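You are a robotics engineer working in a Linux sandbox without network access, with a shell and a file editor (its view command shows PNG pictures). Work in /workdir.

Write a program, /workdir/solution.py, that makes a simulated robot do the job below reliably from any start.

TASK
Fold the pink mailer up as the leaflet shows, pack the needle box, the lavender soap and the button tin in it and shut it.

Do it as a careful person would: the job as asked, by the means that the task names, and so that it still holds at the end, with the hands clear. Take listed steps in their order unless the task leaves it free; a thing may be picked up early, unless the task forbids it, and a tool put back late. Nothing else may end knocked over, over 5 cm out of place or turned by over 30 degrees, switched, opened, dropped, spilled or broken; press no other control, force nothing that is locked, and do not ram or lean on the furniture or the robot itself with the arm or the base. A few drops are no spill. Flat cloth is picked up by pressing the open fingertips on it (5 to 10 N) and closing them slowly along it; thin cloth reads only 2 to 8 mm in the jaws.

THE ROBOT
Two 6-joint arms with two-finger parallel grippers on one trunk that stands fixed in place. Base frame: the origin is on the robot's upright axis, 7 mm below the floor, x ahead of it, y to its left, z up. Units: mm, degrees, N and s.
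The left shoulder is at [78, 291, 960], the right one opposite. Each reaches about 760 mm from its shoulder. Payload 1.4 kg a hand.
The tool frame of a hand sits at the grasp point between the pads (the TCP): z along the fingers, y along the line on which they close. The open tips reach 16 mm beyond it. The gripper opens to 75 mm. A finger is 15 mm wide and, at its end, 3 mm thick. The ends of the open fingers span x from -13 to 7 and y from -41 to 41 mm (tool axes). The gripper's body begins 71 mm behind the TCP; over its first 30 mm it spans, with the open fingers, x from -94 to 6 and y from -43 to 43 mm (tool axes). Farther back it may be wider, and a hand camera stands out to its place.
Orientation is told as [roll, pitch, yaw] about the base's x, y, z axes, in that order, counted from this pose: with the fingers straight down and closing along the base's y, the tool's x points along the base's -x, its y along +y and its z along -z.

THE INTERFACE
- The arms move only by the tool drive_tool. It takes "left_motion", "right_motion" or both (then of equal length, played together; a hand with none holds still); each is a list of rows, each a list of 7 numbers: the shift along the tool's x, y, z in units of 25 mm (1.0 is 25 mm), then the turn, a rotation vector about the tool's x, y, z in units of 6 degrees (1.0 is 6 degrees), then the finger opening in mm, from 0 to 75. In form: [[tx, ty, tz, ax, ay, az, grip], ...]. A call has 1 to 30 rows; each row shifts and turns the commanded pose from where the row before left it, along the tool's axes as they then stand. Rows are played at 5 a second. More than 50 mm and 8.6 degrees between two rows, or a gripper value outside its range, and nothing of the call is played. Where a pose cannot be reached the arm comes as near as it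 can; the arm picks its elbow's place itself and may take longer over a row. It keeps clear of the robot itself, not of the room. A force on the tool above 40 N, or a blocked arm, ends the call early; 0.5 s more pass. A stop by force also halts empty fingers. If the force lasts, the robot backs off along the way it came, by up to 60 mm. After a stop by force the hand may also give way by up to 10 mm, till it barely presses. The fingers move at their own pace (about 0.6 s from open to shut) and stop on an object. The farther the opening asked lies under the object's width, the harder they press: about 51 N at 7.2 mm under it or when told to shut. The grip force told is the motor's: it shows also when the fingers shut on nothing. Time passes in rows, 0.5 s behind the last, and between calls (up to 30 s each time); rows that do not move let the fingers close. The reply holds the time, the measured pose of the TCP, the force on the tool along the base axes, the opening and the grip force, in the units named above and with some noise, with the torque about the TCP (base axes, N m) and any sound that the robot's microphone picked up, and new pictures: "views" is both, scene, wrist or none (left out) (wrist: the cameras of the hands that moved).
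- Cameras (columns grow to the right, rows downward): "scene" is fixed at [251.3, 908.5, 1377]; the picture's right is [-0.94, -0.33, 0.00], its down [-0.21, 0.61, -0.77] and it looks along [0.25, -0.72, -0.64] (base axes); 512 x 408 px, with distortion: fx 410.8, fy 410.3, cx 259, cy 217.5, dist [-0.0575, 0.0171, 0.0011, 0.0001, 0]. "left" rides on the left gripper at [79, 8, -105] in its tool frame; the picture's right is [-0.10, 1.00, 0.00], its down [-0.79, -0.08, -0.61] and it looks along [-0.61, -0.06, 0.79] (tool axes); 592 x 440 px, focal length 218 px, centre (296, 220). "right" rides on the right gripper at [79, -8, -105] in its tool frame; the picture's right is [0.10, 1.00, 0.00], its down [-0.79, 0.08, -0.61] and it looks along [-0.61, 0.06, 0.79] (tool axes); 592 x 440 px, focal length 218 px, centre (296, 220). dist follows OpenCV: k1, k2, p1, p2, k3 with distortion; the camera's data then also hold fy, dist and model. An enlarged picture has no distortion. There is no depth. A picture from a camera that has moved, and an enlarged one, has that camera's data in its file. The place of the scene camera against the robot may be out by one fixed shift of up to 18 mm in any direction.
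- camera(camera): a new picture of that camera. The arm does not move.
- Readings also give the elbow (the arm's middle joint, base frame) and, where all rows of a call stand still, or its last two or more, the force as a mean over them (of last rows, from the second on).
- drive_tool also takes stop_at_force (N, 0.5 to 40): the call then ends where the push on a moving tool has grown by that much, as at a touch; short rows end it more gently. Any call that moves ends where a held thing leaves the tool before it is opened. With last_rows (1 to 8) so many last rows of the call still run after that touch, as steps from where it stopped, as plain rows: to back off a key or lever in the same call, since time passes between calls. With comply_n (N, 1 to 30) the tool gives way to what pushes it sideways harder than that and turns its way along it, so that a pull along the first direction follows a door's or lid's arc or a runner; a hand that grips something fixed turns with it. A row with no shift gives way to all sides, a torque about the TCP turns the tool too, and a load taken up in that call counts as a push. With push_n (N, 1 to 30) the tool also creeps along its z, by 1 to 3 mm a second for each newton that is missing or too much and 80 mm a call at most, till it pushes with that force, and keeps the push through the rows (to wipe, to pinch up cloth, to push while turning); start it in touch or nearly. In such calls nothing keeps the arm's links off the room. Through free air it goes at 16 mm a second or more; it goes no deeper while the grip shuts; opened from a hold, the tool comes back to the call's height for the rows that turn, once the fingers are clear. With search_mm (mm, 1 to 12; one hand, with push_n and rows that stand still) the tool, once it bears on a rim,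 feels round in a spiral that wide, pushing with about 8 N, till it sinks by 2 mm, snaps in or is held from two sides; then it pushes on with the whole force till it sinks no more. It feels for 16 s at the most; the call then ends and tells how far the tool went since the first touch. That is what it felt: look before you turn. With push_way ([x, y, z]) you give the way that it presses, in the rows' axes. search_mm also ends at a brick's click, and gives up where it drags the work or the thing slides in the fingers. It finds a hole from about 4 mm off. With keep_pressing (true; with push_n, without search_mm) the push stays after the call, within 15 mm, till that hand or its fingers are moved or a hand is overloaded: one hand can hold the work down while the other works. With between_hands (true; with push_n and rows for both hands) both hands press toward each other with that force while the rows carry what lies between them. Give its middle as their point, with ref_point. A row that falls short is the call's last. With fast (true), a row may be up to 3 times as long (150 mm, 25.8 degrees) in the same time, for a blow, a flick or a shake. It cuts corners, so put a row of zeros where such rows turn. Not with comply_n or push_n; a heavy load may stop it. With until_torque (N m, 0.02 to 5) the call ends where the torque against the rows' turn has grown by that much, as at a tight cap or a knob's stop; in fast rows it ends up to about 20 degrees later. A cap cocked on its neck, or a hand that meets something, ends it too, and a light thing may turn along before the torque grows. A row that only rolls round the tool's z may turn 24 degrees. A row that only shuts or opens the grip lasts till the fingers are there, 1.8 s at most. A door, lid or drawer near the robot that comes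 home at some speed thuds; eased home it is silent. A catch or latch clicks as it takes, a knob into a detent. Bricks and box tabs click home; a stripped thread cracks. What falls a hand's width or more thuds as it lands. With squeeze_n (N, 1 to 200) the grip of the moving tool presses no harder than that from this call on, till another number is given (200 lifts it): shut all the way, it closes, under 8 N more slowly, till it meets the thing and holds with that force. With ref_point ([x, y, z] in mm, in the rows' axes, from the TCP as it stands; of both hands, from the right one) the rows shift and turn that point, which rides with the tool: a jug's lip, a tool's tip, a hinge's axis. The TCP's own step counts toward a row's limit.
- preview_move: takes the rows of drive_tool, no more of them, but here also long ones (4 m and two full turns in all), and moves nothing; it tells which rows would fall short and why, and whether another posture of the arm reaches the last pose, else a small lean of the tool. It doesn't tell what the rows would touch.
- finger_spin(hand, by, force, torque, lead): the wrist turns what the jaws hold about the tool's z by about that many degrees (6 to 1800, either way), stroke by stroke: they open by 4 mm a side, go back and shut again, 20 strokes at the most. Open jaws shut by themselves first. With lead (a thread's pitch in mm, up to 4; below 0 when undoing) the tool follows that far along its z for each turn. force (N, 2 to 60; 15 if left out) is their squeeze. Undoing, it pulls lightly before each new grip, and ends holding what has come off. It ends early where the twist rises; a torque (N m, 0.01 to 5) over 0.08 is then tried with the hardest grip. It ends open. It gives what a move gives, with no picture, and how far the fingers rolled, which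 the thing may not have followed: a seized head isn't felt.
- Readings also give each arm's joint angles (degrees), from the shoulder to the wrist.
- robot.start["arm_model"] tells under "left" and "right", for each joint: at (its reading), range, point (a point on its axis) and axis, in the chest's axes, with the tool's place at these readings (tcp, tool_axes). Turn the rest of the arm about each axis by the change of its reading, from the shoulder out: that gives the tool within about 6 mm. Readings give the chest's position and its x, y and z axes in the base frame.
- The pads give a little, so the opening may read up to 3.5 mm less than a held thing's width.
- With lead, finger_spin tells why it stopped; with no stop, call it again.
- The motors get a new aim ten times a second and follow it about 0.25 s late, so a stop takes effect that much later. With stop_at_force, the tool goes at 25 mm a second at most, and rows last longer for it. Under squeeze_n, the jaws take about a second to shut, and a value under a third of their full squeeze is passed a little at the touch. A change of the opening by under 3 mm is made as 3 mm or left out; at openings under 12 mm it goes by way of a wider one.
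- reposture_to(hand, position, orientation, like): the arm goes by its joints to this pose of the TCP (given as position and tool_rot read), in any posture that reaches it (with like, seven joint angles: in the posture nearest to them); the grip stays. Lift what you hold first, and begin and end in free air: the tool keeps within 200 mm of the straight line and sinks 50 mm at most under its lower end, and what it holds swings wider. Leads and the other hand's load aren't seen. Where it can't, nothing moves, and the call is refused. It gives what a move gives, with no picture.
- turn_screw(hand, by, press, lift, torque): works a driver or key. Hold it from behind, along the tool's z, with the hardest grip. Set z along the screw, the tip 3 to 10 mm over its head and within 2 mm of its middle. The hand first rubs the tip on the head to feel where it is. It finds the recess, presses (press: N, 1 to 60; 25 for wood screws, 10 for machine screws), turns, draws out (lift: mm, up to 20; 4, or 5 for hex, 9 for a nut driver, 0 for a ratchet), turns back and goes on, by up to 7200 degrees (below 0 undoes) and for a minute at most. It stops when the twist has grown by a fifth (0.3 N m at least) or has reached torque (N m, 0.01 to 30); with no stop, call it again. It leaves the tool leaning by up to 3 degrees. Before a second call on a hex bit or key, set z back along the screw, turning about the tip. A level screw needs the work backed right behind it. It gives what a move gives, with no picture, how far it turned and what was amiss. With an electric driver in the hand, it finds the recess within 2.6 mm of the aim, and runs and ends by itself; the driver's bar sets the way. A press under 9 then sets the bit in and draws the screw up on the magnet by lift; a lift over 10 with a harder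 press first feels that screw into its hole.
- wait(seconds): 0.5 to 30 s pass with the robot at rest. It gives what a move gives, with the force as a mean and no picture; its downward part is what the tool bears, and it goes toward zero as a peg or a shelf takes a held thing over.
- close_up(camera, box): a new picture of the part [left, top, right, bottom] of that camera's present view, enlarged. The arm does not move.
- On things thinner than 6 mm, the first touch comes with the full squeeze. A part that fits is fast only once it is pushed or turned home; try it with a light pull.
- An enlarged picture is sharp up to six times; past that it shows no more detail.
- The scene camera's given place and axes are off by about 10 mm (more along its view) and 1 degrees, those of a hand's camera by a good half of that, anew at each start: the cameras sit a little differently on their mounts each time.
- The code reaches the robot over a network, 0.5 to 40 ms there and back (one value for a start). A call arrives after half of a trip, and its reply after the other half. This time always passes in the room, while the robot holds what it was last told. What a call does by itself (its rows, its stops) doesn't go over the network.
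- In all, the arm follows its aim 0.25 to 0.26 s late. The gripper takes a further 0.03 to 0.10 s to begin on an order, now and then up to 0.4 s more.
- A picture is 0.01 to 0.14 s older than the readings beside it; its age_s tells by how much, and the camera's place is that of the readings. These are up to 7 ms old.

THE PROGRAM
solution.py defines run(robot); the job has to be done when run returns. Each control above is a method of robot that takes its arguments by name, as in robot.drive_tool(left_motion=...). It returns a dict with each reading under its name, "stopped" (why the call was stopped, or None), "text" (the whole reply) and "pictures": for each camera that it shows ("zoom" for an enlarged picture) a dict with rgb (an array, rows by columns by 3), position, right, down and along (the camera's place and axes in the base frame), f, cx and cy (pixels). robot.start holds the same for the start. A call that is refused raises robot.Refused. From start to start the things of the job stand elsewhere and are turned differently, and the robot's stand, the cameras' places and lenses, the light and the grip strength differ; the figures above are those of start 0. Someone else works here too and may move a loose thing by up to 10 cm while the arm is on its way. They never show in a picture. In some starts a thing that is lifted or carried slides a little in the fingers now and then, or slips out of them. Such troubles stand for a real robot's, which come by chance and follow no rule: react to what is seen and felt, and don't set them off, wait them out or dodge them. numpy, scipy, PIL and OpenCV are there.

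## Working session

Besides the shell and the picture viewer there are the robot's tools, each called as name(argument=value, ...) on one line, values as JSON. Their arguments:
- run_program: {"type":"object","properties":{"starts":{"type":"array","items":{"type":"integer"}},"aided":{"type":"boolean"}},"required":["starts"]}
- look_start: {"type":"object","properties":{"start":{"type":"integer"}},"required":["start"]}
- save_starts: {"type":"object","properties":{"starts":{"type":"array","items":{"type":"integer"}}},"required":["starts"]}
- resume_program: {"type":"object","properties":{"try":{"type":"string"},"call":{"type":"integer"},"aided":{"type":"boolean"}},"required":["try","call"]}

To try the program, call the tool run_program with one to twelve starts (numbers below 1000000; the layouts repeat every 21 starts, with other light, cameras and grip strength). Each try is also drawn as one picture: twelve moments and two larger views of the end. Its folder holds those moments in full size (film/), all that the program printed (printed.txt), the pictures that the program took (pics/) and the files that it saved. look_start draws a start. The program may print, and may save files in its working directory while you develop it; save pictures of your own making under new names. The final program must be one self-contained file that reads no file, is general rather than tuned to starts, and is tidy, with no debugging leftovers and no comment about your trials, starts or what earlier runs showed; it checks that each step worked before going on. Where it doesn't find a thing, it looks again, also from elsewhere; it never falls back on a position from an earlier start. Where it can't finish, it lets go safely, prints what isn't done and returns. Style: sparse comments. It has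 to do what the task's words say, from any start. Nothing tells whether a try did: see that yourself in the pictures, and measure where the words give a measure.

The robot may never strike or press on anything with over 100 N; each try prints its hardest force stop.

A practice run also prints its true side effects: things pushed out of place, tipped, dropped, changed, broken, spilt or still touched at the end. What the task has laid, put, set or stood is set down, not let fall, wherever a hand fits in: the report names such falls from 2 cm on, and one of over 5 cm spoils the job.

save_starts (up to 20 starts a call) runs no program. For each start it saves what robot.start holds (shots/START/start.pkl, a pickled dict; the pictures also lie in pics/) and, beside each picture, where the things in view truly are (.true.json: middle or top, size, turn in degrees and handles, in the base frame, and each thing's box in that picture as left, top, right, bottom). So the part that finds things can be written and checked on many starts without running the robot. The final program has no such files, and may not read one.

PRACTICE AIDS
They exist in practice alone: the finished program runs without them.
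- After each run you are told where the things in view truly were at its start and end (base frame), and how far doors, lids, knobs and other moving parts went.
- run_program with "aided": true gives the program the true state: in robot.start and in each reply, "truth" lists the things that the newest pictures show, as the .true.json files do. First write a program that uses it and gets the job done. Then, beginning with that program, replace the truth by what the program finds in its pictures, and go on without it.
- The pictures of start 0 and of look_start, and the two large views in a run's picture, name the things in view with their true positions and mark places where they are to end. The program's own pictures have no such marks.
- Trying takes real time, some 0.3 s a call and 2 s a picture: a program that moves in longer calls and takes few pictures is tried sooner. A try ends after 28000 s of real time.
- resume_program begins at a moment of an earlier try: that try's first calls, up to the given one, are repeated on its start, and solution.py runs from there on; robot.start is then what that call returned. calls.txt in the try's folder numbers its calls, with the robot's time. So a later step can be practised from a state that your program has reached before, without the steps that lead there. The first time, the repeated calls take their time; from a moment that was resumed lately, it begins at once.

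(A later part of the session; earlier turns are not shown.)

View /workdir/runs/039_start9/film.png

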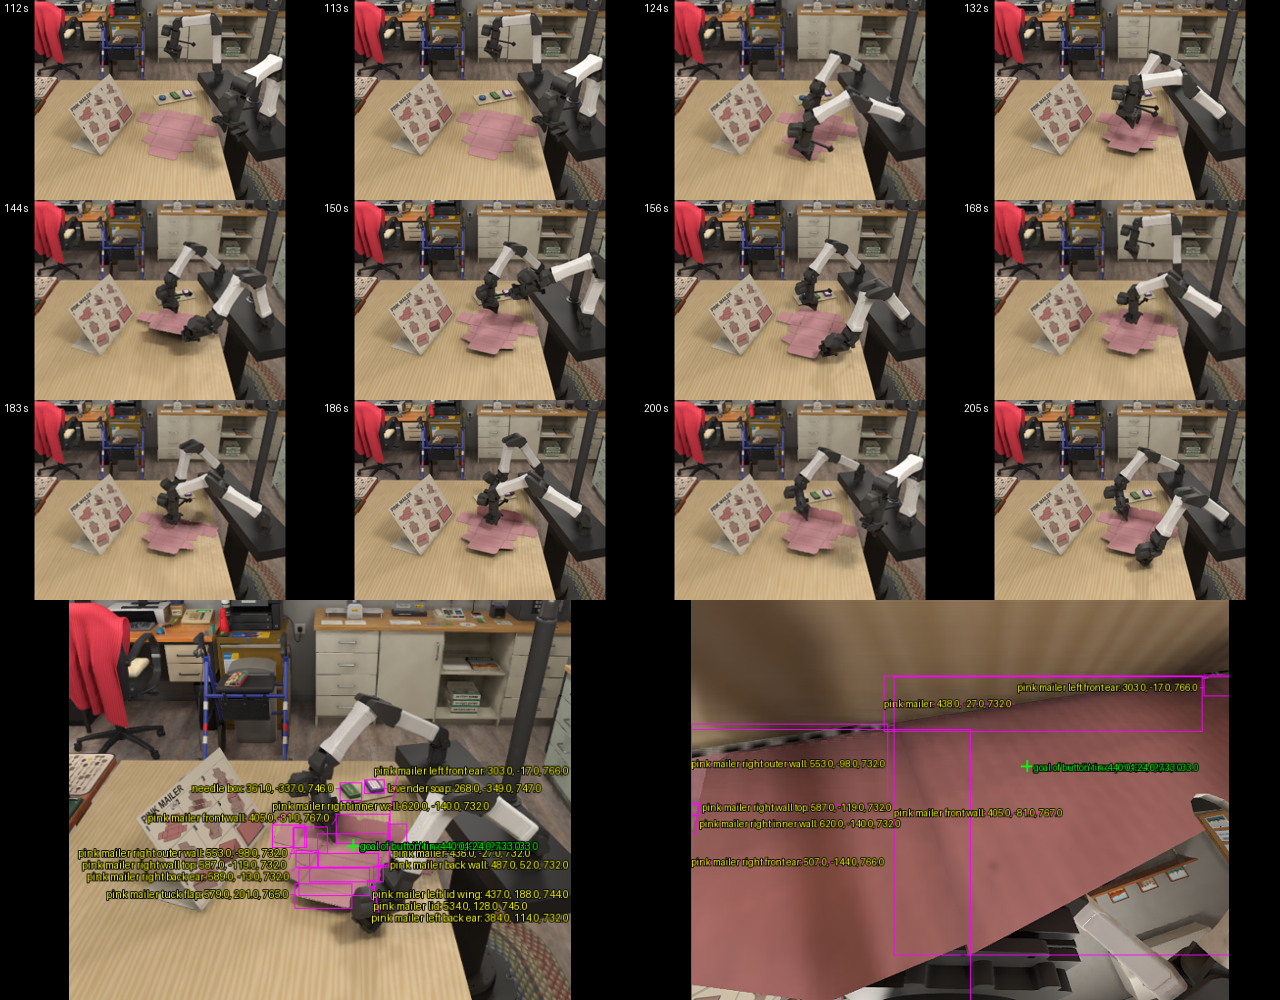

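```bash
cd /workdir && head -5 runs/039_start9/printed.txt; tail -32 runs/039_start9/calls.txt | tr '\n' ';'; ls runs/039_start9/pics runs/039_start9/film
```

```text
   plan [11, '-', 31, '-'] 14 (0, 'left', True)
5 top l [-43.6 241.5 135.6] e [-3.6  4.2 -8.4] F [2.9 7.  2.8]  T [438, -28, 732] y-31 lid=47 tuck=9
7 start_lid T [438, -28, 732] y-31 lid=16
== state start_lid call 49
   plan [1, 68, '-', '-'] 1 (0, 'left', True)
40 106.3 s camera;41 111.6 s drive_tool;42 113.3 s camera;43 119.0 s drive_tool;44 124.2 s drive_tool;45 125.9 s drive_tool;46 130.6 s drive_tool;47 130.6 s camera;48 131.6 s drive_tool;49 131.6 s camera;50 133.9 s drive_tool;51 137.2 s drive_tool;52 143.9 s drive_tool;53 150.4 s drive_tool;54 150.4 s camera;55 154.9 s drive_tool;56 156.3 s drive_tool;57 156.3 s camera;58 161.7 s drive_tool;59 168.4 s drive_tool;60 169.9 s drive_tool;61 176.5 s drive_tool;62 183.0 s drive_tool;63 184.1 s drive_tool;64 184.1 s camera;65 185.7 s drive_tool;66 185.7 s camera;67 188.5 s drive_tool;68 193.4 s drive_tool;69 200.1 s drive_tool;70 201.2 s drive_tool;71 205.1 s drive_tool;runs/039_start9/film:
00_112s.png
01_113s.png
02_124s.png
03_132s.png
04_144s.png
05_150s.png
06_156s.png
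07_168s.png
08_183s.png
09_186s.png
10_200s.png
11_205s.png

runs/039_start9/pics:
057_scene.json
057_scene.png
063_scene.json
063_scene.png
065_scene.json
065_scene.png
071_scene.json
071_scene.png
074_scene.json
074_scene.png
083_scene.json
083_scene.png
085_scene.json
085_scene.png
```

```bash
cd /workdir && cat > /tmp/t.py <<'E'
def run(robot):
    rig,H,m=resume(robot,'039_start9/fold_front')
    f=H.follow
    def follow(arm,path):
        P=H.travel(arm,path[0]['q'],0)+path[:3]
        for i,s in enumerate(arm.plan(P)):
            b=balls(arm.side,solve(arm.side,*s['aim'])[0],0);h=b[:,2]-BALL_RADIUS-m.table;h[~BULKY]=99;k=h.argmin()
            if 11<i<20: print(i+1,m.local(s['aim'][0]),s['aim'][1][2]*57,k,len(HAND),h[k].round(),h[len(HAND)-1].round())
        raise SystemExit
    H.follow=follow;H.raise_back()
E
./build.sh /tmp/t.py; python3 exp/dry.py; python3 - <<'E'
import cv2,numpy as np
a=cv2.imread('/workdir/runs/039_start9/film/03_132s.png');b=cv2.imread('/workdir/runs/039_start9/film/07_168s.png');print(a.shape)
s=a.shape[0]/200
c=lambda im,x,y:cv2.resize(im[int((y-32)*s):int((y+32)*s),int((x-32)*s):int((x+32)*s)],(600,600),interpolation=cv2.INTER_CUBIC)
cv2.imwrite('/workdir/v/a.png',np.hstack([c(a,140,105),c(b,145,45)]))
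E
```

```text
   plan [1, '-', '-', '-'] 15 (0, 'left', True)
13 [-117.9  264.    33. ] [  7.9 -31.8 -46.7] 39 66 54.0 130.0
14 [-108.7  250.8   17.5] [ 10.5 -33.1 -45.2] 39 66 36.0 115.0
15 [-101.2  236.7    2.4] [ 13.1 -34.2 -43.7] 39 66 17.0 100.0
16 [-101.2  236.7    2.4] [ 13.1 -34.2 -43.7] 39 66 17.0 100.0
17 [-98.5 227.    8.9] [ 13.1 -34.2 -43.7] 39 66 24.0 107.0
18 [-98.2 223.2  23.4] [ 13.1 -34.2 -43.7] 39 66 38.0 122.0
19 [-97.9 219.5  37.9] [ 13.1 -34.2 -43.7] 39 66 53.0 136.0
20 [-97.5 215.8  52.4] [ 13.1 -34.2 -43.7] 39 66 67.0 150.0
(400, 640, 3)
```

View /workdir/v/a.png

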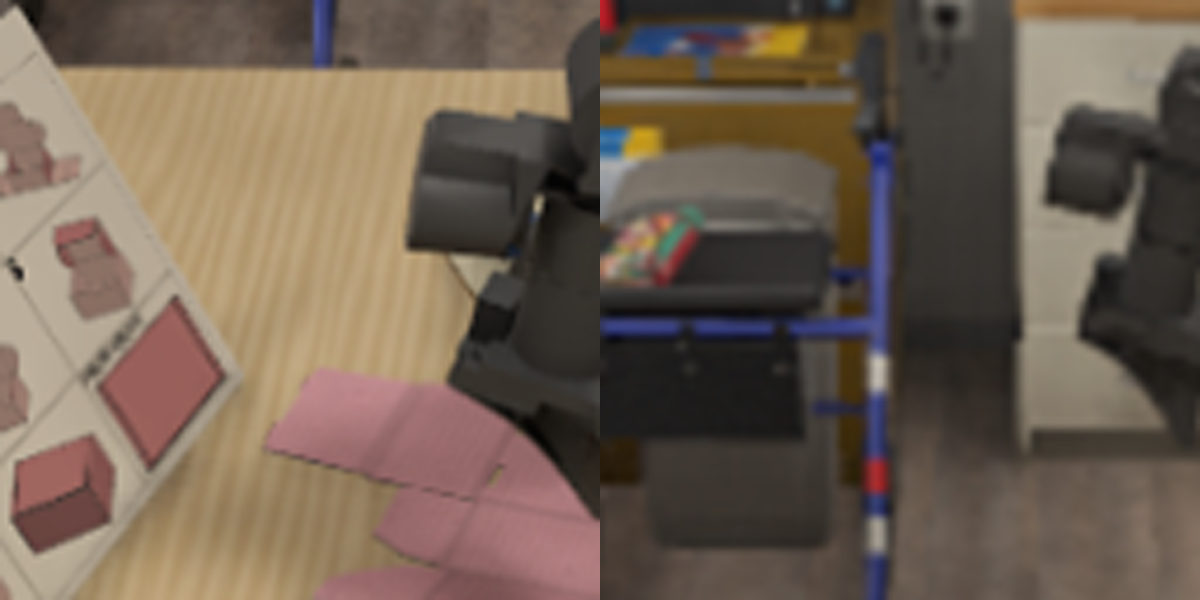

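```bash
cd /workdir
python3 - <<'E'
s=open('src/55_strokes.py').read()
old=s[s.index("TIP_BALLS"):s.index("def beyond")]
new='''def thickness(tools, ways, length=13):
    """How far the end of the shut fingers stands out one way, for each attitude."""
    end = HAND[HAND[:, 2] >= -length]
    return (np.einsum('...ij,...i->...j', tools, ways) @ end[:, :3].T + end[:, 3]).max(-1, keepdims=True)


'''
s=s.replace(old,new).replace("reach=12,","reach=13,").replace("thickness(tools, face) +","thickness(tools, face, reach) +").replace("shape.table + thickness","shape.table + 1 + thickness")
open('src/55_strokes.py','w').write(s)
s=open('src/45_plan.py').read()
old=s[s.index("        return [dict(at=at, axes=axes, step=45"):s.index("    def connect")]
new='''        tips, tools, _ = chain(arm.side, postures)
        return [dict(at=at, axes=axes, step=np.clip(at[2] - self.table, 6, 45), push=0 * Z, grip=grip)
                for at, axes in zip(tips, tools)]

'''
s=s.replace(old,new)
open('src/45_plan.py','w').write(s)
s=open('src/70_job.py').read()
s=s.replace("step=20) for edge in lid_edges()","step=20, reach=34) for edge in lid_edges()").replace("(0, 1, 18, 36, 54)","(0, 1, 16, 32, 48)")
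open('src/70_job.py','w').write(s)
s=open('exp/e20.py').read()
s=s.replace("032_start9/cal","039_start9/start_lid").replace("    step('start_lid',lid=11)\n","")
open('exp/e20.py','w').write(s)
E
./build.sh exp/e20.py && python3 exp/dry.py
```

```text
   plan [1, '-', '-', '-'] 1 (0, 'left', True)
8 start_front 
== state start_front call 57
   plan [2, 2, 2, 2] 3 (1, 'right', True)
15 fold_front 
== state fold_front call 64
   plan [1, '-', '-', '-'] 18 (0, 'left', True)
23 raise_back 
== state raise_back call 72
   plan [1, 2, 2, 39] 11 (1, 'left', True)
29 fold_back 
== state fold_back call 78
dry ok, sim time 99
```

resume_program(try="039_start9", call=49, aided=true)

```text
start 9: the program ran to its end; ended at 252 s after 36 calls; force stops 0; side effects: swap box left inner is still touched; picture: runs/040_start9/film.png
truly, at the start (base frame, mm): pink mailer middle [438.0, -27.0, 732.0], turned -31.0 degrees; needle box middle [362.0, -337.0, 746.0], turned 101.0 degrees; pink mailer inside top [440.0, -24.0, 733.0], turned -31.0 degrees; lavender soap middle [268.0, -349.0, 747.0], turned 92.0 degrees; button tin middle [457.0, -325.0, 747.0], turned 97.0 degrees; narrow cream board middle [362.0, -337.0, 734.0], turned 97.0 degrees; pink mailer left front ear middle [287.0, -43.0, 732.0], turned to -0.0 degrees (shut 90.0, open 0.0); pink mailer left wall top middle [288.0, 64.0, 732.0], turned to 0.0 degrees (shut 90.0, open 0.0); pink mailer left outer wall middle [322.0, 43.0, 732.0], turned to -0.0 degrees (shut 90.0, open 0.0); pink mailer left inner wall middle [255.0, 84.0, 732.0], turned to 0.0 degrees (shut 90.0, open 0.0); pink mailer front wall middle [389.0, -107.0, 732.0], turned to 0.0 degrees (shut 90.0, open 0.0);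 pink mailer left back ear middle [383.0, 113.0, 732.0], turned to 0.0 degrees (shut 90.0, open 0.0); pink mailer right front ear middle [493.0, -168.0, 732.0], turned to -0.0 degrees (shut 90.0, open 0.0); pink mailer back wall middle [486.0, 52.0, 732.0], turned to -0.0 degrees (shut 90.0, open 0.0); pink mailer left lid wing middle [436.0, 189.0, 732.0], turned to 0.0 degrees (shut 90.0, open 0.0); pink mailer right outer wall middle [553.0, -98.0, 732.0], turned to -0.0 degrees (shut 90.0, open 0.0)
truly, at the end (base frame, mm): pink mailer middle [437.0, -30.0, 732.0], turned -30.0 degrees; needle box middle [362.0, -337.0, 746.0], turned 101.0 degrees; lavender soap middle [268.0, -349.0, 747.0], turned 92.0 degrees; pink mailer left wall top middle [286.0, 59.0, 732.0], turned to -0.4 degrees (shut 90.0, open 0.0); pink mailer left inner wall middle [253.0, 79.0, 732.0], turned to 0.4 degrees (shut 90.0, open 0.0); pink mailer right lid wing middle [568.0, -31.0, 857.0], turned to -0.0 degrees (shut 90.0, open 0.0); pink mailer left outer wall middle [321.0, 39.0, 732.0], turned to 0.0 degrees (shut 90.0, open 0.0); pink mailer lid middle [470.0, 27.0, 857.0], turned to 22.5 degrees (shut 90.0, open 0.0); pink mailer left front ear middle [301.0, -23.0, 766.0], turned to -0.5 degrees (shut 90.0, open 0.0); pink mailer left back ear middle [366.0, 87.0, 766.0], turned to -0.4 degrees (shut 90.0, open 0.0); pink mailer tuck flap middle [463.0, 15.0, 944.0], turned to 0.6 degrees (shut 90.0, open 0.0); pink mailer right back ear middle [574.0, -35.0, 766.0], turned to -0.4 degrees (shut 90.0, open 0.0); pink mailer back wall middle [470.0, 27.0, 767.0], turned to 76.4 degrees (shut 90.0, open 0.0); pink mailer left lid wing middle [372.0, 85.0, 857.0], turned to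 -0.7 degrees (shut 90.0, open 0.0); pink mailer right outer wall middle [553.0, -98.0, 732.0], turned to 0.0 degrees (shut 90.0, open 0.0); pink mailer right wall top middle [588.0, -118.0, 732.0], turned to -0.0 degrees (shut 90.0, open 0.0)
truly, parts that move: pink mailer left front ear turns from 90 (shut) to 0 (open) degrees: -0 at the start, -12.3 to -0 on the way, -0.5 at the end; pink mailer left wall top turns from 90 (shut) to 0 (open) degrees: 0 at the start, -0.4 to 0 on the way, -0.4 at the end; pink mailer left outer wall turns from 90 (shut) to 0 (open) degrees: -0 at the start, -0 to 0.3 on the way, 0 at the end; pink mailer left inner wall turns from 90 (shut) to 0 (open) degrees: 0 at the start, 0 to 0.4 on the way, 0.4 at the end; pink mailer front wall turns from 90 (shut) to 0 (open) degrees: 0 at the start, 0 to 141.1 on the way, 78.7 at the end; pink mailer left back ear turns from 90 (shut) to 0 (open) degrees: 0 at the start, -0.4 to 0 on the way, -0.4 at the end; pink mailer right front ear turns from 90 (shut) to 0 (open) degrees: -0 at the start, -12.3 to -0 on the way, -0.5 at the end; pink mailer back wall turns from 90 (shut) to 0 (open) degrees: -0 at the start, -1.4 to 134.5 on the way, 76.4 at the end
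   plan [1, '-', '-', '-'] 1 (0, 'left', True)
6 top l [-86.2  61.9 224.7] e [2.2 1.2 1.7] F [-0.   1.9 -2.8]  T [428, -44, 775] y-31 t49 front=48 back=10 lid=35 w-=2
9 start_front T [438, -28, 732] y-31 t1 front=16 back=-1 lid=18
== state start_front call 58
   plan [2, 2, 3, 2] 4 (1, 'right', True)
16 top r [ 36.2 -13.5  36. ] e [ 1.2 -2.5 -2.9] F [-0.7 -9.5  7.9]  T [438, -28, 732] y-31 front=141 lid=18 fe-=-12 fe+=-12
18 fold_front T [438, -28, 732] y-31 front=81 lid=18
== state fold_front call 67
   plan [1, '-', '-', '-'] 25 (0, 'left', True)
25 top l [-91.2  37.1 136.5] e [-2.8  0.7 -1.4] F [2.3 4.6 1.2]  T [437, -29, 732] y-30 front=80 back=79 lid=40 w-=6
27 raise_back T [437, -29, 732] y-30 front=80 back=38 lid=21 w-=1
== state raise_back call 76
   plan [1, 4, 3, 61] 11 (1, 'left', True)
34 top l [ 93.5 -62.9  78.4] e [5.1 0.2 7.9] F [-1.6  1.3  4.9]  T [437, -30, 732] y-30 front=79 back=134 lid=30
36 fold_back T [437, -30, 732] y-30 back=76 lid=22
== state fold_back call 85
```

```bash
cd /workdir
python3 - <<'E'
s=open('src/55_strokes.py').read()
s+='''def straddling(shape, side, outside, inside, **more):
    """A stroke's point with one fingertip on a side's outer wall and one on its inner wall, some way from the top."""
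    near = shape.on(('outer', side), side * (171.4 - outside), -8, -CARD / 2)[0]
    far = shape.on(('inner', side), side * (178.2 + inside), -8, -CARD / 2)[0]
    return dict(dict(at=(near + far) / 2, grip=np.linalg.norm(far - near), options=pinching(far - near), shape=shape,
                     touch=[(name, side) for name in ('outer', 'top', 'inner', 'front ear', 'back ear')],
                     push=shape.way(-2.5 * side, 0), step=8, rows=2), **more)


'''
open('src/55_strokes.py','w').write(s)
s=open('src/70_job.py').read()
s=s.rstrip()+'''

    def fold_ear(self, wall, side, end=140):
        ear, v = (wall + ' ear', side), 1 if wall == 'back' else -1
        shapes = [self.mailer.folded({ear: angle}) for angle in angles(self.mailer[ear], end, 25)]
        self.shove([shoving(shapes, (ear, (side * 128, v * 123), (0, v)), 2, reach=25)],
                   [(-side * u, -15) for u in (50, 75, 20, 130)], 3, extra=1)

    def start_side(self, side):
        shapes = [self.mailer.folded({('top', side): angle}) for angle in (0, 2, 20, 40, 60)]
        self.pry([prying(shapes, (('inner', side), (side * 251, 0), (side, 0)), 5)], [(side * u, -15) for u in (0, 50, -50)])

    def roll_side(self, side):
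        creases = [(name, side) for name in ('outer', 'top', 'inner')]
        now = vec(*[self.mailer[crease] for crease in creases])

        def shape(values):
            return self.mailer.folded(dict(zip(creases, values)))

        rising = [shape(values) for values in np.linspace(now, np.maximum(now, (90, 22, 22)), int((90 - now[0]) / 18) + 2)]
        points = shoving(rising, (creases[2], (side * 251, -8), (side, 0)), 1, reach=25)
        points += [straddling(shape((90, bend / 2, bend / 2)), side, outside, inside)
                   for bend, outside, inside in ((60, 12, 50), (90, 25, 48), (120, 32, 46), (150, 38, 42), (170, 40, 40))]
        _, arm, path = self.prepare([points], [(-side * u, -15) for u in (50, 70, 30)])
        self.follow(arm, path[:-7])
        for point in path[-7:]:
            self.rig.move(arm, point)
            self.note(arm, 'roll')
        self.rig.move(arm, dict(grip=0, rows=8), squeeze_n=25)
        self.note(arm, 'squeeze')
        self.rig.move(arm, dict(grip=40, push=0 * Z, rows=4), dict(at=arm.aim[0] - 60 * arm.aim[1][:, 2], step=15))


'''
open('src/70_job.py','w').write(s)
s=open('exp/dbg.py').read()
s+='''def step(H,f,*a,dry={}):
    name=f+''.join(str(x)[0] for x in a);getattr(H,f)(*a);peek(H,name);keep(H,name)
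    if DRY:
        for k,v in dry.items(): H.mailer[k]=v
'''
s=s.replace("H.rig.view(arm);S=H.rig.robot;","S=H.rig.robot;[H.rig.view(a) for a in (None,*H.rig.arms)];")
open('exp/dbg.py','w').write(s)
E
cat > exp/e24.py <<'E'
def run(robot):
    rig,H,m=resume(robot,'040_start9/fold_back');m['front']=79
    for s in(1,-1):
        for w in('front','back'): step(H,'fold_ear',w,s,dry={(w+' ear',s):80})
    step(H,'start_side',1,dry={('top',1):12,('inner',1):12})
    step(H,'roll_side',1)
E
./build.sh exp/e24.py && time python3 exp/dry.py
```

```text
   plan [2, 1] 5 (0, 'right', True)
10 fold_earf1 
== state fold_earf1 call 95
   plan [35, 52] 42 (0, 'left', True)
20 fold_earb1 
== state fold_earb1 call 105
   plan [1, 1] 5 (0, 'left', True)
31 fold_earf- 
== state fold_earf- call 116
   plan [7, 7] 2 (0, 'left', False)
38 fold_earb- 
== state fold_earb- call 123
   plan ['-', '-'] 90 ()Traceback (most recent call last):
  File "/workdir/exp/dry.py", line 28, in <module>
    run(fake);print('dry ok, sim time',round(fake.t))
    ~~~^^^^^^
  File "<string>", line 1266, in run
  File "<string>", line 1259, in step
  File "<string>", line 1159, in start_side
  File "<string>", line 1111, in pry
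  File "<string>", line 1079, in prepare
  File "<string>", line 1074, in share
Trouble: the hands do not reach

real	0m10.494s
user	0m13.566s
sys	0m0.211s
```

```bash
cd /workdir && python3 - <<'E'
s=open('src/45_plan.py').read()
s=s.replace('''                _, last_axes, last_q, last_cost, _ = layers[-1]
''','''                _, last_axes, last_q, last_cost, _ = layers[-1]
                last_axes = point.get('turned', np.eye(3)) @ last_axes
''')
open('src/45_plan.py','w').write(s)
s=open('src/30_model.py').read()
s=s.replace('''    def rolled(self''','''    def moved(self, x, y, yaw):
        return Mailer([x, y, self.state[2], yaw, *self.state[4:]])

    def rolled(self''')
s=s.replace('''    @property
    def axes(self):''','''    @property
    def pose(self):
        return self.state[[0, 1, 3]]

    @property
    def axes(self):''')
open('src/30_model.py','w').write(s)
s=open('src/55_strokes.py').read()
s+='''def towing(shapes, u):
    """A stroke that takes the box by its front wall and slides it through some poses."""
    def point(shape, up, **more):
        place, axes = shape.on('front', u, -105 - up)
        return dict(at=place, shape=shape, options=pinching(axes[:, 2]), steady=900, touch=['front'], step=15,
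                    wish=lambda tools: (angle_to(tools[..., 2], axes[:, 1]) / 25) ** 2, **more)

    return [point(shapes[0], 45, grip=40), point(shapes[0], 0), point(shapes[0], 0, grip=0, rows=7)] + [
        point(shape, 0, turned=shape.axes @ last.axes.T) for last, shape in zip(shapes, shapes[1:])] + [
        point(shapes[-1], 0, rows=2), point(shapes[-1], 0, grip=40, rows=4), point(shapes[-1], 45)]


'''
open('src/55_strokes.py','w').write(s)
s=open('src/60_work.py').read()
s=s.rstrip()+'''

    def choose(self, strokes):
        """Choose one of some strokes and the hand for it, and get the other hand out of the way."""
        self.let_go()
        _, path, arm = min(((*self.planner.stroke(arm, points), arm) for points in strokes for arm in self.rig.arms),
                           key=lambda plan: plan[0])
        if not path:
            raise Trouble('the hands do not reach')
        if jostling(np.array(sweep(arm, path)), self.planner.body(self.rig.other(arm))).max() > -10:
            self.park(self.rig.other(arm))
        return arm, path


'''
s=s.replace('''    def follow(self, arm, path):
        self.rig.move(arm, *self.travel(arm, path[0]['q'], path[0].get('grip', 0)), *path)''','''    def follow(self, arm, path, **options):
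        self.rig.move(arm, *self.travel(arm, path[0]['q'], path[0].get('grip', 0)), *path, **options)''')
open('src/60_work.py','w').write(s)
s=open('src/70_job.py').read()
s=s.rstrip()+'''

    def tow(self, *pose):
        shapes = [self.mailer.moved(*each) for each in np.linspace(self.mailer.pose, pose, 5)]
        self.follow(*self.choose([towing(shapes, u) for u in (-30, 30)]), squeeze_n=20)


'''
open('src/70_job.py','w').write(s)
E
cat > exp/e24.py <<'E'
def run(robot):
    rig,H,m=resume(robot,'040_start9/fold_back');m['front']=79
    H.tow(410,20,-90);m.state[[0,1,3]]=410,20,-90;peek(H,'tow');keep(H,'tow')
    for s in(1,-1):
        for w in('front','back'): step(H,'fold_ear',w,s,dry={(w+' ear',s):80})
    step(H,'start_side',1,dry={('top',1):12,('inner',1):12})
    step(H,'roll_side',1)
E
./build.sh exp/e24.py && time python3 exp/dry.py | grep -v ==
```

```text
7 tow 
   plan [1, 1] 6 (0, 'right', True)
15 fold_earf1 
   plan [74, 2] -3 (0, 'right', False)
21 fold_earb1 
   plan [1, 1] 6 (0, 'left', True)
29 fold_earf- 
   plan [2, '-'] -3 (0, 'left', False)
35 fold_earb- 
   plan ['-', 2] 8 (0, 'right', True)
46 start_side1 
   plan [36, 4] 25 (0, 'right', True)
62 roll_side1 
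dry ok, sim time 136
real	0m11.644s
user	0m17.257s
sys	0m0.171s
```

resume_program(try="040_start9", call=85, aided=true)

```text
start 9: the program ran to its end; ended at 406 s after 77 calls; force stops 0; side effects: swap box is still touched; picture: runs/041_start9/film.png
truly, at the start (base frame, mm): pink mailer middle [438.0, -27.0, 732.0], turned -31.0 degrees; needle box middle [362.0, -337.0, 746.0], turned 101.0 degrees; pink mailer inside top [440.0, -24.0, 733.0], turned -31.0 degrees; lavender soap middle [268.0, -349.0, 747.0], turned 92.0 degrees; button tin middle [457.0, -325.0, 747.0], turned 97.0 degrees; narrow cream board middle [362.0, -337.0, 734.0], turned 97.0 degrees; pink mailer left front ear middle [287.0, -43.0, 732.0], turned to -0.0 degrees (shut 90.0, open 0.0); pink mailer left wall top middle [288.0, 64.0, 732.0], turned to 0.0 degrees (shut 90.0, open 0.0); pink mailer left outer wall middle [322.0, 43.0, 732.0], turned to -0.0 degrees (shut 90.0, open 0.0); pink mailer left inner wall middle [255.0, 84.0, 732.0], turned to 0.0 degrees (shut 90.0, open 0.0); pink mailer front wall middle [389.0, -107.0, 732.0], turned to 0.0 degrees (shut 90.0, open 0.0); pink mailer left back ear middle [383.0, 113.0, 732.0], turned to 0.0 degrees (shut 90.0, open 0.0); pink mailer right front ear middle [493.0, -168.0, 732.0], turned to -0.0 degrees (shut 90.0, open 0.0); pink mailer back wall middle [486.0, 52.0, 732.0], turned to -0.0 degrees (shut 90.0, open 0.0); pink mailer left lid wing middle [436.0, 189.0, 732.0], turned to 0.0 degrees (shut 90.0, open 0.0); pink mailer right outer wall middle [553.0, -98.0, 732.0], turned to -0.0 degrees (shut 90.0, open 0.0)
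truly, at the end (base frame, mm): pink mailer middle [426.0, 29.0, 732.0], turned -94.0 degrees; pink mailer inside top [430.0, 28.0, 733.0], turned -94.0 degrees; button tin middle [457.0, -325.0, 747.0], turned 97.0 degrees; pink mailer front wall middle [362.0, 34.0, 767.0], turned to 77.1 degrees (shut 90.0, open 0.0); pink mailer right front ear middle [377.0, -74.0, 771.0], turned to 64.7 degrees (shut 90.0, open 0.0); pink mailer left front ear middle [378.0, 152.0, 768.0], turned to 17.1 degrees (shut 90.0, open 0.0); pink mailer left outer wall middle [436.0, 163.0, 732.0], turned to 0.0 degrees (shut 90.0, open 0.0); pink mailer left back ear middle [488.0, 127.0, 774.0], turned to 71.8 degrees (shut 90.0, open 0.0); pink mailer right back ear middle [473.0, -76.0, 775.0], turned to 75.8 degrees (shut 90.0, open 0.0); pink mailer back wall middle [502.0, 23.0, 763.0], turned to 58.1 degrees (shut 90.0, open 0.0); pink mailer right outer wall middle [416.0, -106.0, 732.0], turned to 0.5 degrees (shut 90.0, open 0.0); pink mailer left wall top middle [439.0, 203.0, 732.0], turned to -0.4 degrees (shut 90.0, open 0.0); pink mailer right wall top middle [413.0, -146.0, 732.0], turned to -0.1 degrees (shut 90.0, open 0.0); pink mailer right lid wing middle [528.0, -93.0, 846.0], turned to -0.0 degrees (shut 90.0, open 0.0); pink mailer right inner wall middle [411.0, -185.0, 732.0], turned to -0.6 degrees (shut 90.0, open 0.0); pink mailer lid middle [536.0, 21.0, 847.0], turned to 15.8 degrees (shut 90.0, open 0.0)
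truly, parts that move: pink mailer left front ear turns from 90 (shut) to 0 (open) degrees: -0 at the start, -12.3 to 38.8 on the way, 17.1 at the end; pink mailer left wall top turns from 90 (shut) to 0 (open) degrees: 0 at the start, -0.4 to 0 on the way, -0.4 at the end; pink mailer left outer wall turns from 90 (shut) to 0 (open) degrees: -0 at the start, -0.1 to 0.3 on the way, 0 at the end; pink mailer left inner wall turns from 90 (shut) to 0 (open) degrees: 0 at the start, 0 to 0.4 on the way, 0.4 at the end; pink mailer front wall turns from 90 (shut) to 0 (open) degrees: 0 at the start, 0 to 141.1 on the way, 77.1 at the end; pink mailer left back ear turns from 90 (shut) to 0 (open) degrees: 0 at the start, -0.4 to 127.8 on the way, 71.8 at the end; pink mailer right front ear turns from 90 (shut) to 0 (open) degrees: -0 at the start, -12.3 to 143.4 on the way, 64.7 at the end; pink mailer back wall turns from 90 (shut) to 0 (open) degrees: -0 at the start, -1.4 to 79.3 on the way, 58.1 at the end
 fold_earf1 T [416, 34, 732] y-88 front=64 back=74 lid=22 fe+=82
== state fold_earf1 call 102
   plan [86, 2] -3 (0, 'right', False)
20 top r [71.  52.1 43.6] e [ 0.8  5.5 -2.3] F [ 2.7 -3.9  3.6]  T [416, 34, 732] y-88 front=64 back=54 lid=17 fe+=81 be+=133
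24 fold_earb1 T [416, 34, 732] y-88 front=64 back=54 lid=17 fe+=81 be+=88
== state fold_earb1 call 109
   plan [1, 1] 2 (0, 'left', True)
30 top l [-73.8 -72.8  43.4] e [ -3.4 -17.7  -3.6] F [-4.1  0.8 -1.3]  T [417, 33, 732] y-88 front=92 back=56 lid=17 fe-=38 fe+=81 be+=76
34 fold_earf- T [418, 32, 732] y-89 front=92 back=56 fe-=27 fe+=81 be+=76
== state fold_earf- call 119
   plan [1, '-'] -4 (0, 'left', False)
37 top l [-69.4  69.8  47.7] e [1.1 8.1 1. ] F [-1.4 -4.   3.5]  T [426, 29, 732] y-94 front=80 back=58 lid=16 fe-=17 be-=128 fe+=81 be+=76
41 fold_earb- T [426, 29, 732] y-94 front=80 back=58 fe-=17 be-=80 fe+=81 be+=76
== state fold_earb- call 126
   plan ['-', 2] 5 (0, 'right', True)
49 top r [204.7   0.3  58.3] e [-9.5  0.3 -9.7] F [-0.1  0.4 -2. ]  T [426, 29, 732] y-94 front=80 back=58 lid=16 fe-=17 be-=72 fe+=81 be+=76
53 start_side1 T [426, 29, 732] y-94 front=80 back=58 lid=16 fe-=17 be-=72 fe+=81 be+=76
== state start_side1 call 138
   plan [55, 3] 4 (0, 'right', True)
59 roll r [103.3  -8.  124.3] e [-4.3  0.   2.1] F [ 2.2 -4.   0.4]  T [426, 29, 732] y-94 front=80 back=58 fe-=17 be-=72 fe+=81 be+=76
61 roll r [ 60.9 -11.8 110.9] e [-1.8 -3.8 -2.8] F [ 2.8 -3.9  0.7]  T [426, 29, 732] y-94 front=80 back=58 lid=16 fe-=17 be-=72 fe+=81 be+=76
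63 roll r [68.3 -7.6 87.4] e [-7.8  0.4  4.3] F [-0.2  0.8  1.8] w64.9 T [426, 29, 732] y-94 front=80 back=58 fe-=17 be-=72 fe+=81 be+=76
65 roll r [56.1 -5.1 72.4] e [-16.6   2.9   8.8] F [ 2.9 -2.9  1.1] w61.9 T [426, 29, 732] y-94 front=80 back=58 fe-=17 be-=72 fe+=81 be+=76
67 roll r [55.4 -2.7 55.5] e [-20.4   5.3   7.7] F [ 2.8 -3.3  1. ] w49.9 T [426, 29, 732] y-94 front=80 back=58 fe-=17 be-=72 fe+=81 be+=76
69 roll r [66.2 -2.9 42.9] e [-18.5   5.1   5.8] F [ 4.2 -3.4  1.7] w31.9 T [426, 29, 732] y-94 front=80 back=58 fe-=17 be-=72 fe+=81 be+=76
71 roll r [73.3 -2.9 38.6] e [-18.3   5.1   4.9] F [ 5.1 -4.   1.1] w16.9 T [426, 29, 732] y-94 front=80 back=58 fe-=17 be-=72 fe+=81 be+=76
73 squeeze r [73.8 -2.5 37.5] e [-17.8   5.5   3.7] F [ 2.1 -2.5  1.2]  T [426, 29, 732] y-94 front=80 back=58 fe-=17 be-=72 fe+=81 be+=76
77 roll_side1 T [426, 29, 732] y-94 front=77 back=58 lid=16 fe-=17 be-=72 fe+=65 be+=76
== state roll_side1 call 162
```

```bash
cd /workdir && head -7 runs/041_start9/printed.txt; python3 - <<'E'
import cv2,numpy as np,glob
F=sorted(glob.glob('/workdir/runs/041_start9/pics/*_scene.png'));print(len(F))
ims=[cv2.resize(cv2.imread(f)[90:270,190:410],None,fx=1.8,fy=1.8,interpolation=cv2.INTER_CUBIC) for f in [F[i] for i in (0,1,3,5,7,9,10,12)]]
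cv2.imwrite('/workdir/v/a.png',np.vstack([np.hstack(ims[:4]),np.hstack(ims[4:])]))
E
```

```text
7 tow T [416, 34, 732] y-88 front=77 back=74 lid=22
== state tow call 92
   plan [1, 1] 5 (0, 'right', True)
13 top r [ 66.8 -53.1  45.7] e [-4.  -9.3  0.2] F [ 1.   4.3 -1.5]  T [416, 34, 732] y-88 front=60 back=74 lid=22 fe+=143
17 fold_earf1 T [416, 34, 732] y-88 front=64 back=74 lid=22 fe+=82
== state fold_earf1 call 102
   plan [86, 2] -3 (0, 'right', False)
21
```

View /workdir/v/a.png

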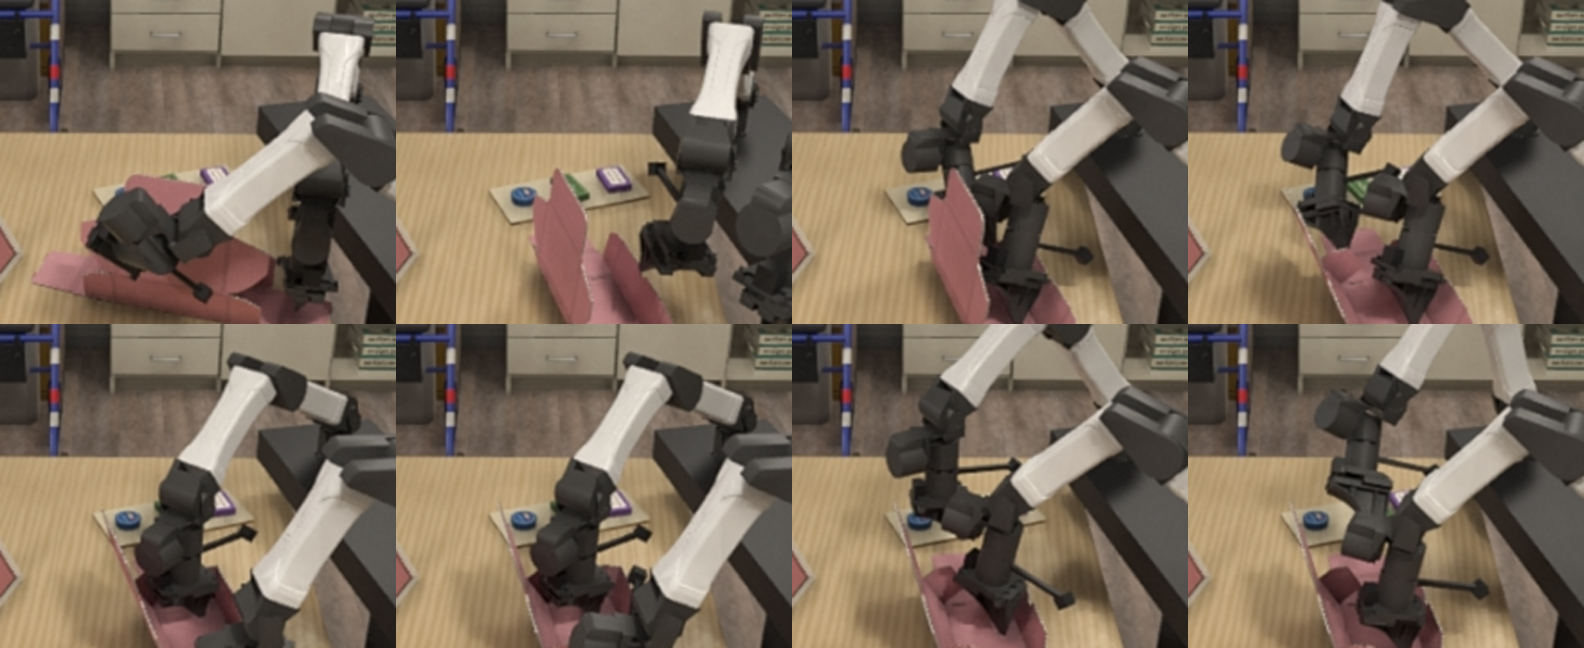

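```bash
cd /workdir && cat > exp/e25.py <<'E'
def run(robot):
    rig,H,m=resume(robot,'041_start9/tow')
    def push_front(a,rows):
        out=a<m['front']
        shapes=[m.folded({'front':x}) for x in angles(m['front'],a)]
        s=1 if out else -1
        pts=[dict(at=sh.on('front',40,-115,s*(4+g))[0],shape=sh,options=pinching(sh.on('front',0,0)[1][:,2]),touch=['front'],step=10,push=-s*f*sh.on('front',0,0)[1][:,2]) for sh,g,f in [(shapes[0],18,0)]+[(x,0,abs(x['front']-m['front'])/25) for x in shapes]]
        _,arm,path=H.prepare([pts],[(-160,0)],20)
        H.follow(arm,path+[dict(rows=rows)]);H.note(arm,f'at{a}')
        rig.move(arm,*path[::-1]);peek(H,'rest')
        if DRY: m['front']=70
    for a,r in((60,2),(60,50),(90,2),(40,2),(105,2)): push_front(a,r)
    side=1
    shapes = [m.folded({('top', side): angle}) for angle in (0, 2, 10,20, 40, 60)]
    _, arm, path = H.prepare([prying(shapes, (('inner', side), (side * 251, 0), (side, 0)), 5)], [(0,-10)],20)
    H.follow(arm, path[:2] + [dict(push=-3 * Z, rows=2)],views='wrist');show(rig,arm,m,'down');print(arm.pose[1].T@m.axes)
    inward = unit(path[2]['push'] * [1, 1, 0])
    touching = vec(*(path[1]['at'] + 8 * inward)[:2], arm.tip[2])
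    rig.move(arm, dict(at=touching, step=3), dict(push=path[2]['push'] + inward - 3 * Z, rows=3),views='wrist');show(rig,arm,m,'in')
    for p in path[2:]: rig.move(arm,p,views='wrist');show(rig,arm,m,p['shape']['top',1])
E
./build.sh exp/e25.py && time python3 exp/dry.py | tail -5
```

```text
   plan [1, 1] -4 (0, 'right', False)
13 rest 
   plan [1, 1] -4 (0, 'right', False)
18 rest 
   plan ['-', '-'] 90 ()Traceback (most recent call last):
  File "/workdir/exp/dry.py", line 28, in <module>
    run(fake);print('dry ok, sim time',round(fake.t))
    ~~~^^^^^^
  File "<string>", line 1308, in run
  File "<string>", line 1304, in push_front
  File "<string>", line 1099, in prepare
  File "<string>", line 1094, in share
Trouble: the hands do not reach

real	0m1.275s
user	0m1.280s
sys	0m0.159s
```

resume_program(try="041_start9", call=92, aided=true)

```text
start 9: the program crashed; ended at 313 s after 21 calls; force stops 0; side effects: swap box left side is still touched; picture: runs/042_start9/film.png
truly, at the start (base frame, mm): pink mailer middle [438.0, -27.0, 732.0], turned -31.0 degrees; needle box middle [362.0, -337.0, 746.0], turned 101.0 degrees; pink mailer inside top [440.0, -24.0, 733.0], turned -31.0 degrees; lavender soap middle [268.0, -349.0, 747.0], turned 92.0 degrees; button tin middle [457.0, -325.0, 747.0], turned 97.0 degrees; narrow cream board middle [362.0, -337.0, 734.0], turned 97.0 degrees; pink mailer left front ear middle [287.0, -43.0, 732.0], turned to -0.0 degrees (shut 90.0, open 0.0); pink mailer left wall top middle [288.0, 64.0, 732.0], turned to 0.0 degrees (shut 90.0, open 0.0); pink mailer left outer wall middle [322.0, 43.0, 732.0], turned to -0.0 degrees (shut 90.0, open 0.0); pink mailer left inner wall middle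 [255.0, 84.0, 732.0], turned to 0.0 degrees (shut 90.0, open 0.0); pink mailer front wall middle [389.0, -107.0, 732.0], turned to 0.0 degrees (shut 90.0, open 0.0); pink mailer left back ear middle [383.0, 113.0, 732.0], turned to 0.0 degrees (shut 90.0, open 0.0); pink mailer right front ear middle [493.0, -168.0, 732.0], turned to -0.0 degrees (shut 90.0, open 0.0); pink mailer back wall middle [486.0, 52.0, 732.0], turned to -0.0 degrees (shut 90.0, open 0.0); pink mailer left lid wing middle [436.0, 189.0, 732.0], turned to 0.0 degrees (shut 90.0, open 0.0); pink mailer right outer wall middle [553.0, -98.0, 732.0], turned to -0.0 degrees (shut 90.0, open 0.0)
truly, at the end (base frame, mm): pink mailer middle [416.0, 34.0, 732.0], turned -88.0 degrees; needle box middle [362.0, -337.0, 746.0], turned 101.0 degrees; pink mailer inside top [420.0, 34.0, 733.0], turned -88.0 degrees; lavender soap middle [268.0, -349.0, 747.0], turned 92.0 degrees; button tin middle [457.0, -325.0, 747.0], turned 97.0 degrees; pink mailer left wall top middle [411.0, 208.0, 732.0], turned to 0.4 degrees (shut 90.0, open 0.0); pink mailer left outer wall middle [412.0, 169.0, 732.0], turned to -0.0 degrees (shut 90.0, open 0.0); pink mailer left inner wall middle [410.0, 248.0, 732.0], turned to 0.4 degrees (shut 90.0, open 0.0); pink mailer left front ear middle [350.0, 152.0, 766.0], turned to -0.5 degrees (shut 90.0, open 0.0); pink mailer front wall middle [353.0, 32.0, 767.0], turned to 80.2 degrees (shut 90.0, open 0.0); pink mailer right front ear middle [357.0, -88.0, 766.0], turned to -0.5 degrees (shut 90.0, open 0.0); pink mailer left back ear middle [478.0, 156.0, 766.0], turned to -0.4 degrees (shut 90.0, open 0.0); pink mailer left lid wing middle [482.0, 150.0, 856.0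], turned to -0.7 degrees (shut 90.0, open 0.0); pink mailer right outer wall middle [420.0, -101.0, 732.0], turned to 0.0 degrees (shut 90.0, open 0.0); pink mailer back wall middle [482.0, 36.0, 767.0], turned to 74.5 degrees (shut 90.0, open 0.0); pink mailer right back ear middle [485.0, -85.0, 766.0], turned to -0.4 degrees (shut 90.0, open 0.0)
truly, parts that move: pink mailer left front ear turns from 90 (shut) to 0 (open) degrees: -0 at the start, -0.5 to -0 on the way, -0.5 at the end; pink mailer left wall top turns from 90 (shut) to 0 (open) degrees: 0 at the start, -0.4 to 0.4 on the way, 0.4 at the end; pink mailer left outer wall turns from 90 (shut) to 0 (open) degrees: -0 at the start, -0 to -0 on the way, -0 at the end; pink mailer left inner wall turns from 90 (shut) to 0 (open) degrees: 0 at the start, 0 to 0.4 on the way, 0.4 at the end; pink mailer front wall turns from 90 (shut) to 0 (open) degrees: 0 at the start, 0 to 95 on the way, 80.2 at the end; pink mailer left back ear turns from 90 (shut) to 0 (open) degrees: 0 at the start, -0.4 to 0 on the way, -0.4 at the end; pink mailer right front ear turns from 90 (shut) to 0 (open) degrees: -0 at the start, -0.5 to -0 on the way, -0.5 at the end; pink mailer back wall turns from 90 (shut) to 0 (open) degrees: -0 at the start, -0 to 76.4 on the way, 74.5 at the end
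   plan [1, 1] 3 (0, 'right', True)
4 at60 r [ 42.  -86.8  49.9] e [ 2.  -4.5 -2.7] F [-2.5  2.3 -1.9]  T [416, 34, 732] y-88 front=54 back=74 lid=22
8 rest T [416, 34, 732] y-88 front=63 back=74 lid=22
   plan [0, 0] -5 (0, 'right', False)
11 at60 r [ 40.4 -83.   52.2] e [ 0.4 -0.7 -0.5] F [-4.9  3.2 -0.7]  T [416, 34, 732] y-88 front=57 back=74
15 rest T [416, 34, 732] y-88 front=63 back=74 lid=22
   plan [2, 2] -3 (0, 'right', False)
17 at90 r [ 35.3 -54.7  59.3] e [-4.7  5.8  0.8] F [ 2.3 -4.7  1.3]  T [416, 34, 732] y-88 front=95 back=74 lid=22
21 rest T [416, 34, 732] y-88 front=80 back=74 lid=22
   plan ['-', '-'] 90 ()
Traceback (most recent call last):
  File "solution.py", line 1308, in run
    for a,r in((60,2),(60,50),(90,2),(40,2),(105,2)): push_front(a,r)
                                                      ~~~~~~~~~~^^^^^
  File "solution.py", line 1304, in push_front
    _,arm,path=H.prepare([pts],[(-160,0)],20)
               ~~~~~~~~~^^^^^^^^^^^^^^^^^^^^^
  File "solution.py", line 1099, in prepare
    number, arm, path, hold = self.share(strokes, [
                              ~~~~~~~~~~^^^^^^^^^^^
  File "solution.py", line 1094, in share
    raise Trouble('the hands do not reach')
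<run_path>.Trouble: the hands do not reach
```

```bash
cd /workdir
cat > exp/e25.py <<'E'
def run(robot):
    rig,H,m=resume(robot,'041_start9/fold_earb-')
    side=1
    shapes = [m.folded({('top', side): angle}) for angle in (0, 2, 10,20, 40, 60)]
    _, arm, path = H.prepare([prying(shapes, (('inner', side), (side * 251, 0), (side, 0)), 5)], [(-50,-10)],20)
    H.follow(arm, path[:2] + [dict(push=-3 * Z, rows=2)],views='wrist');show(rig,arm,m,'down');print(arm.pose[1].T@m.axes)
    inward = unit(path[2]['push'] * [1, 1, 0])
    touching = vec(*(path[1]['at'] + 8 * inward)[:2], arm.tip[2])
    rig.move(arm, dict(at=touching, step=3), dict(push=path[2]['push'] + inward - 3 * Z, rows=3),views='wrist');show(rig,arm,m,'in')
    for p in path[2:]: rig.move(arm,p,views='wrist');show(rig,arm,m,p['shape']['top',1])
    peek(H);keep(H,'a')
E
./build.sh exp/e25.py && time python3 exp/dry.py | tail -5
```

```text
 [-1.  0. -0.]
 [ 0. -0. -1.]]
15  
== state a call 141
dry ok, sim time 26
real	0m0.785s
user	0m0.810s
sys	0m0.113s
```

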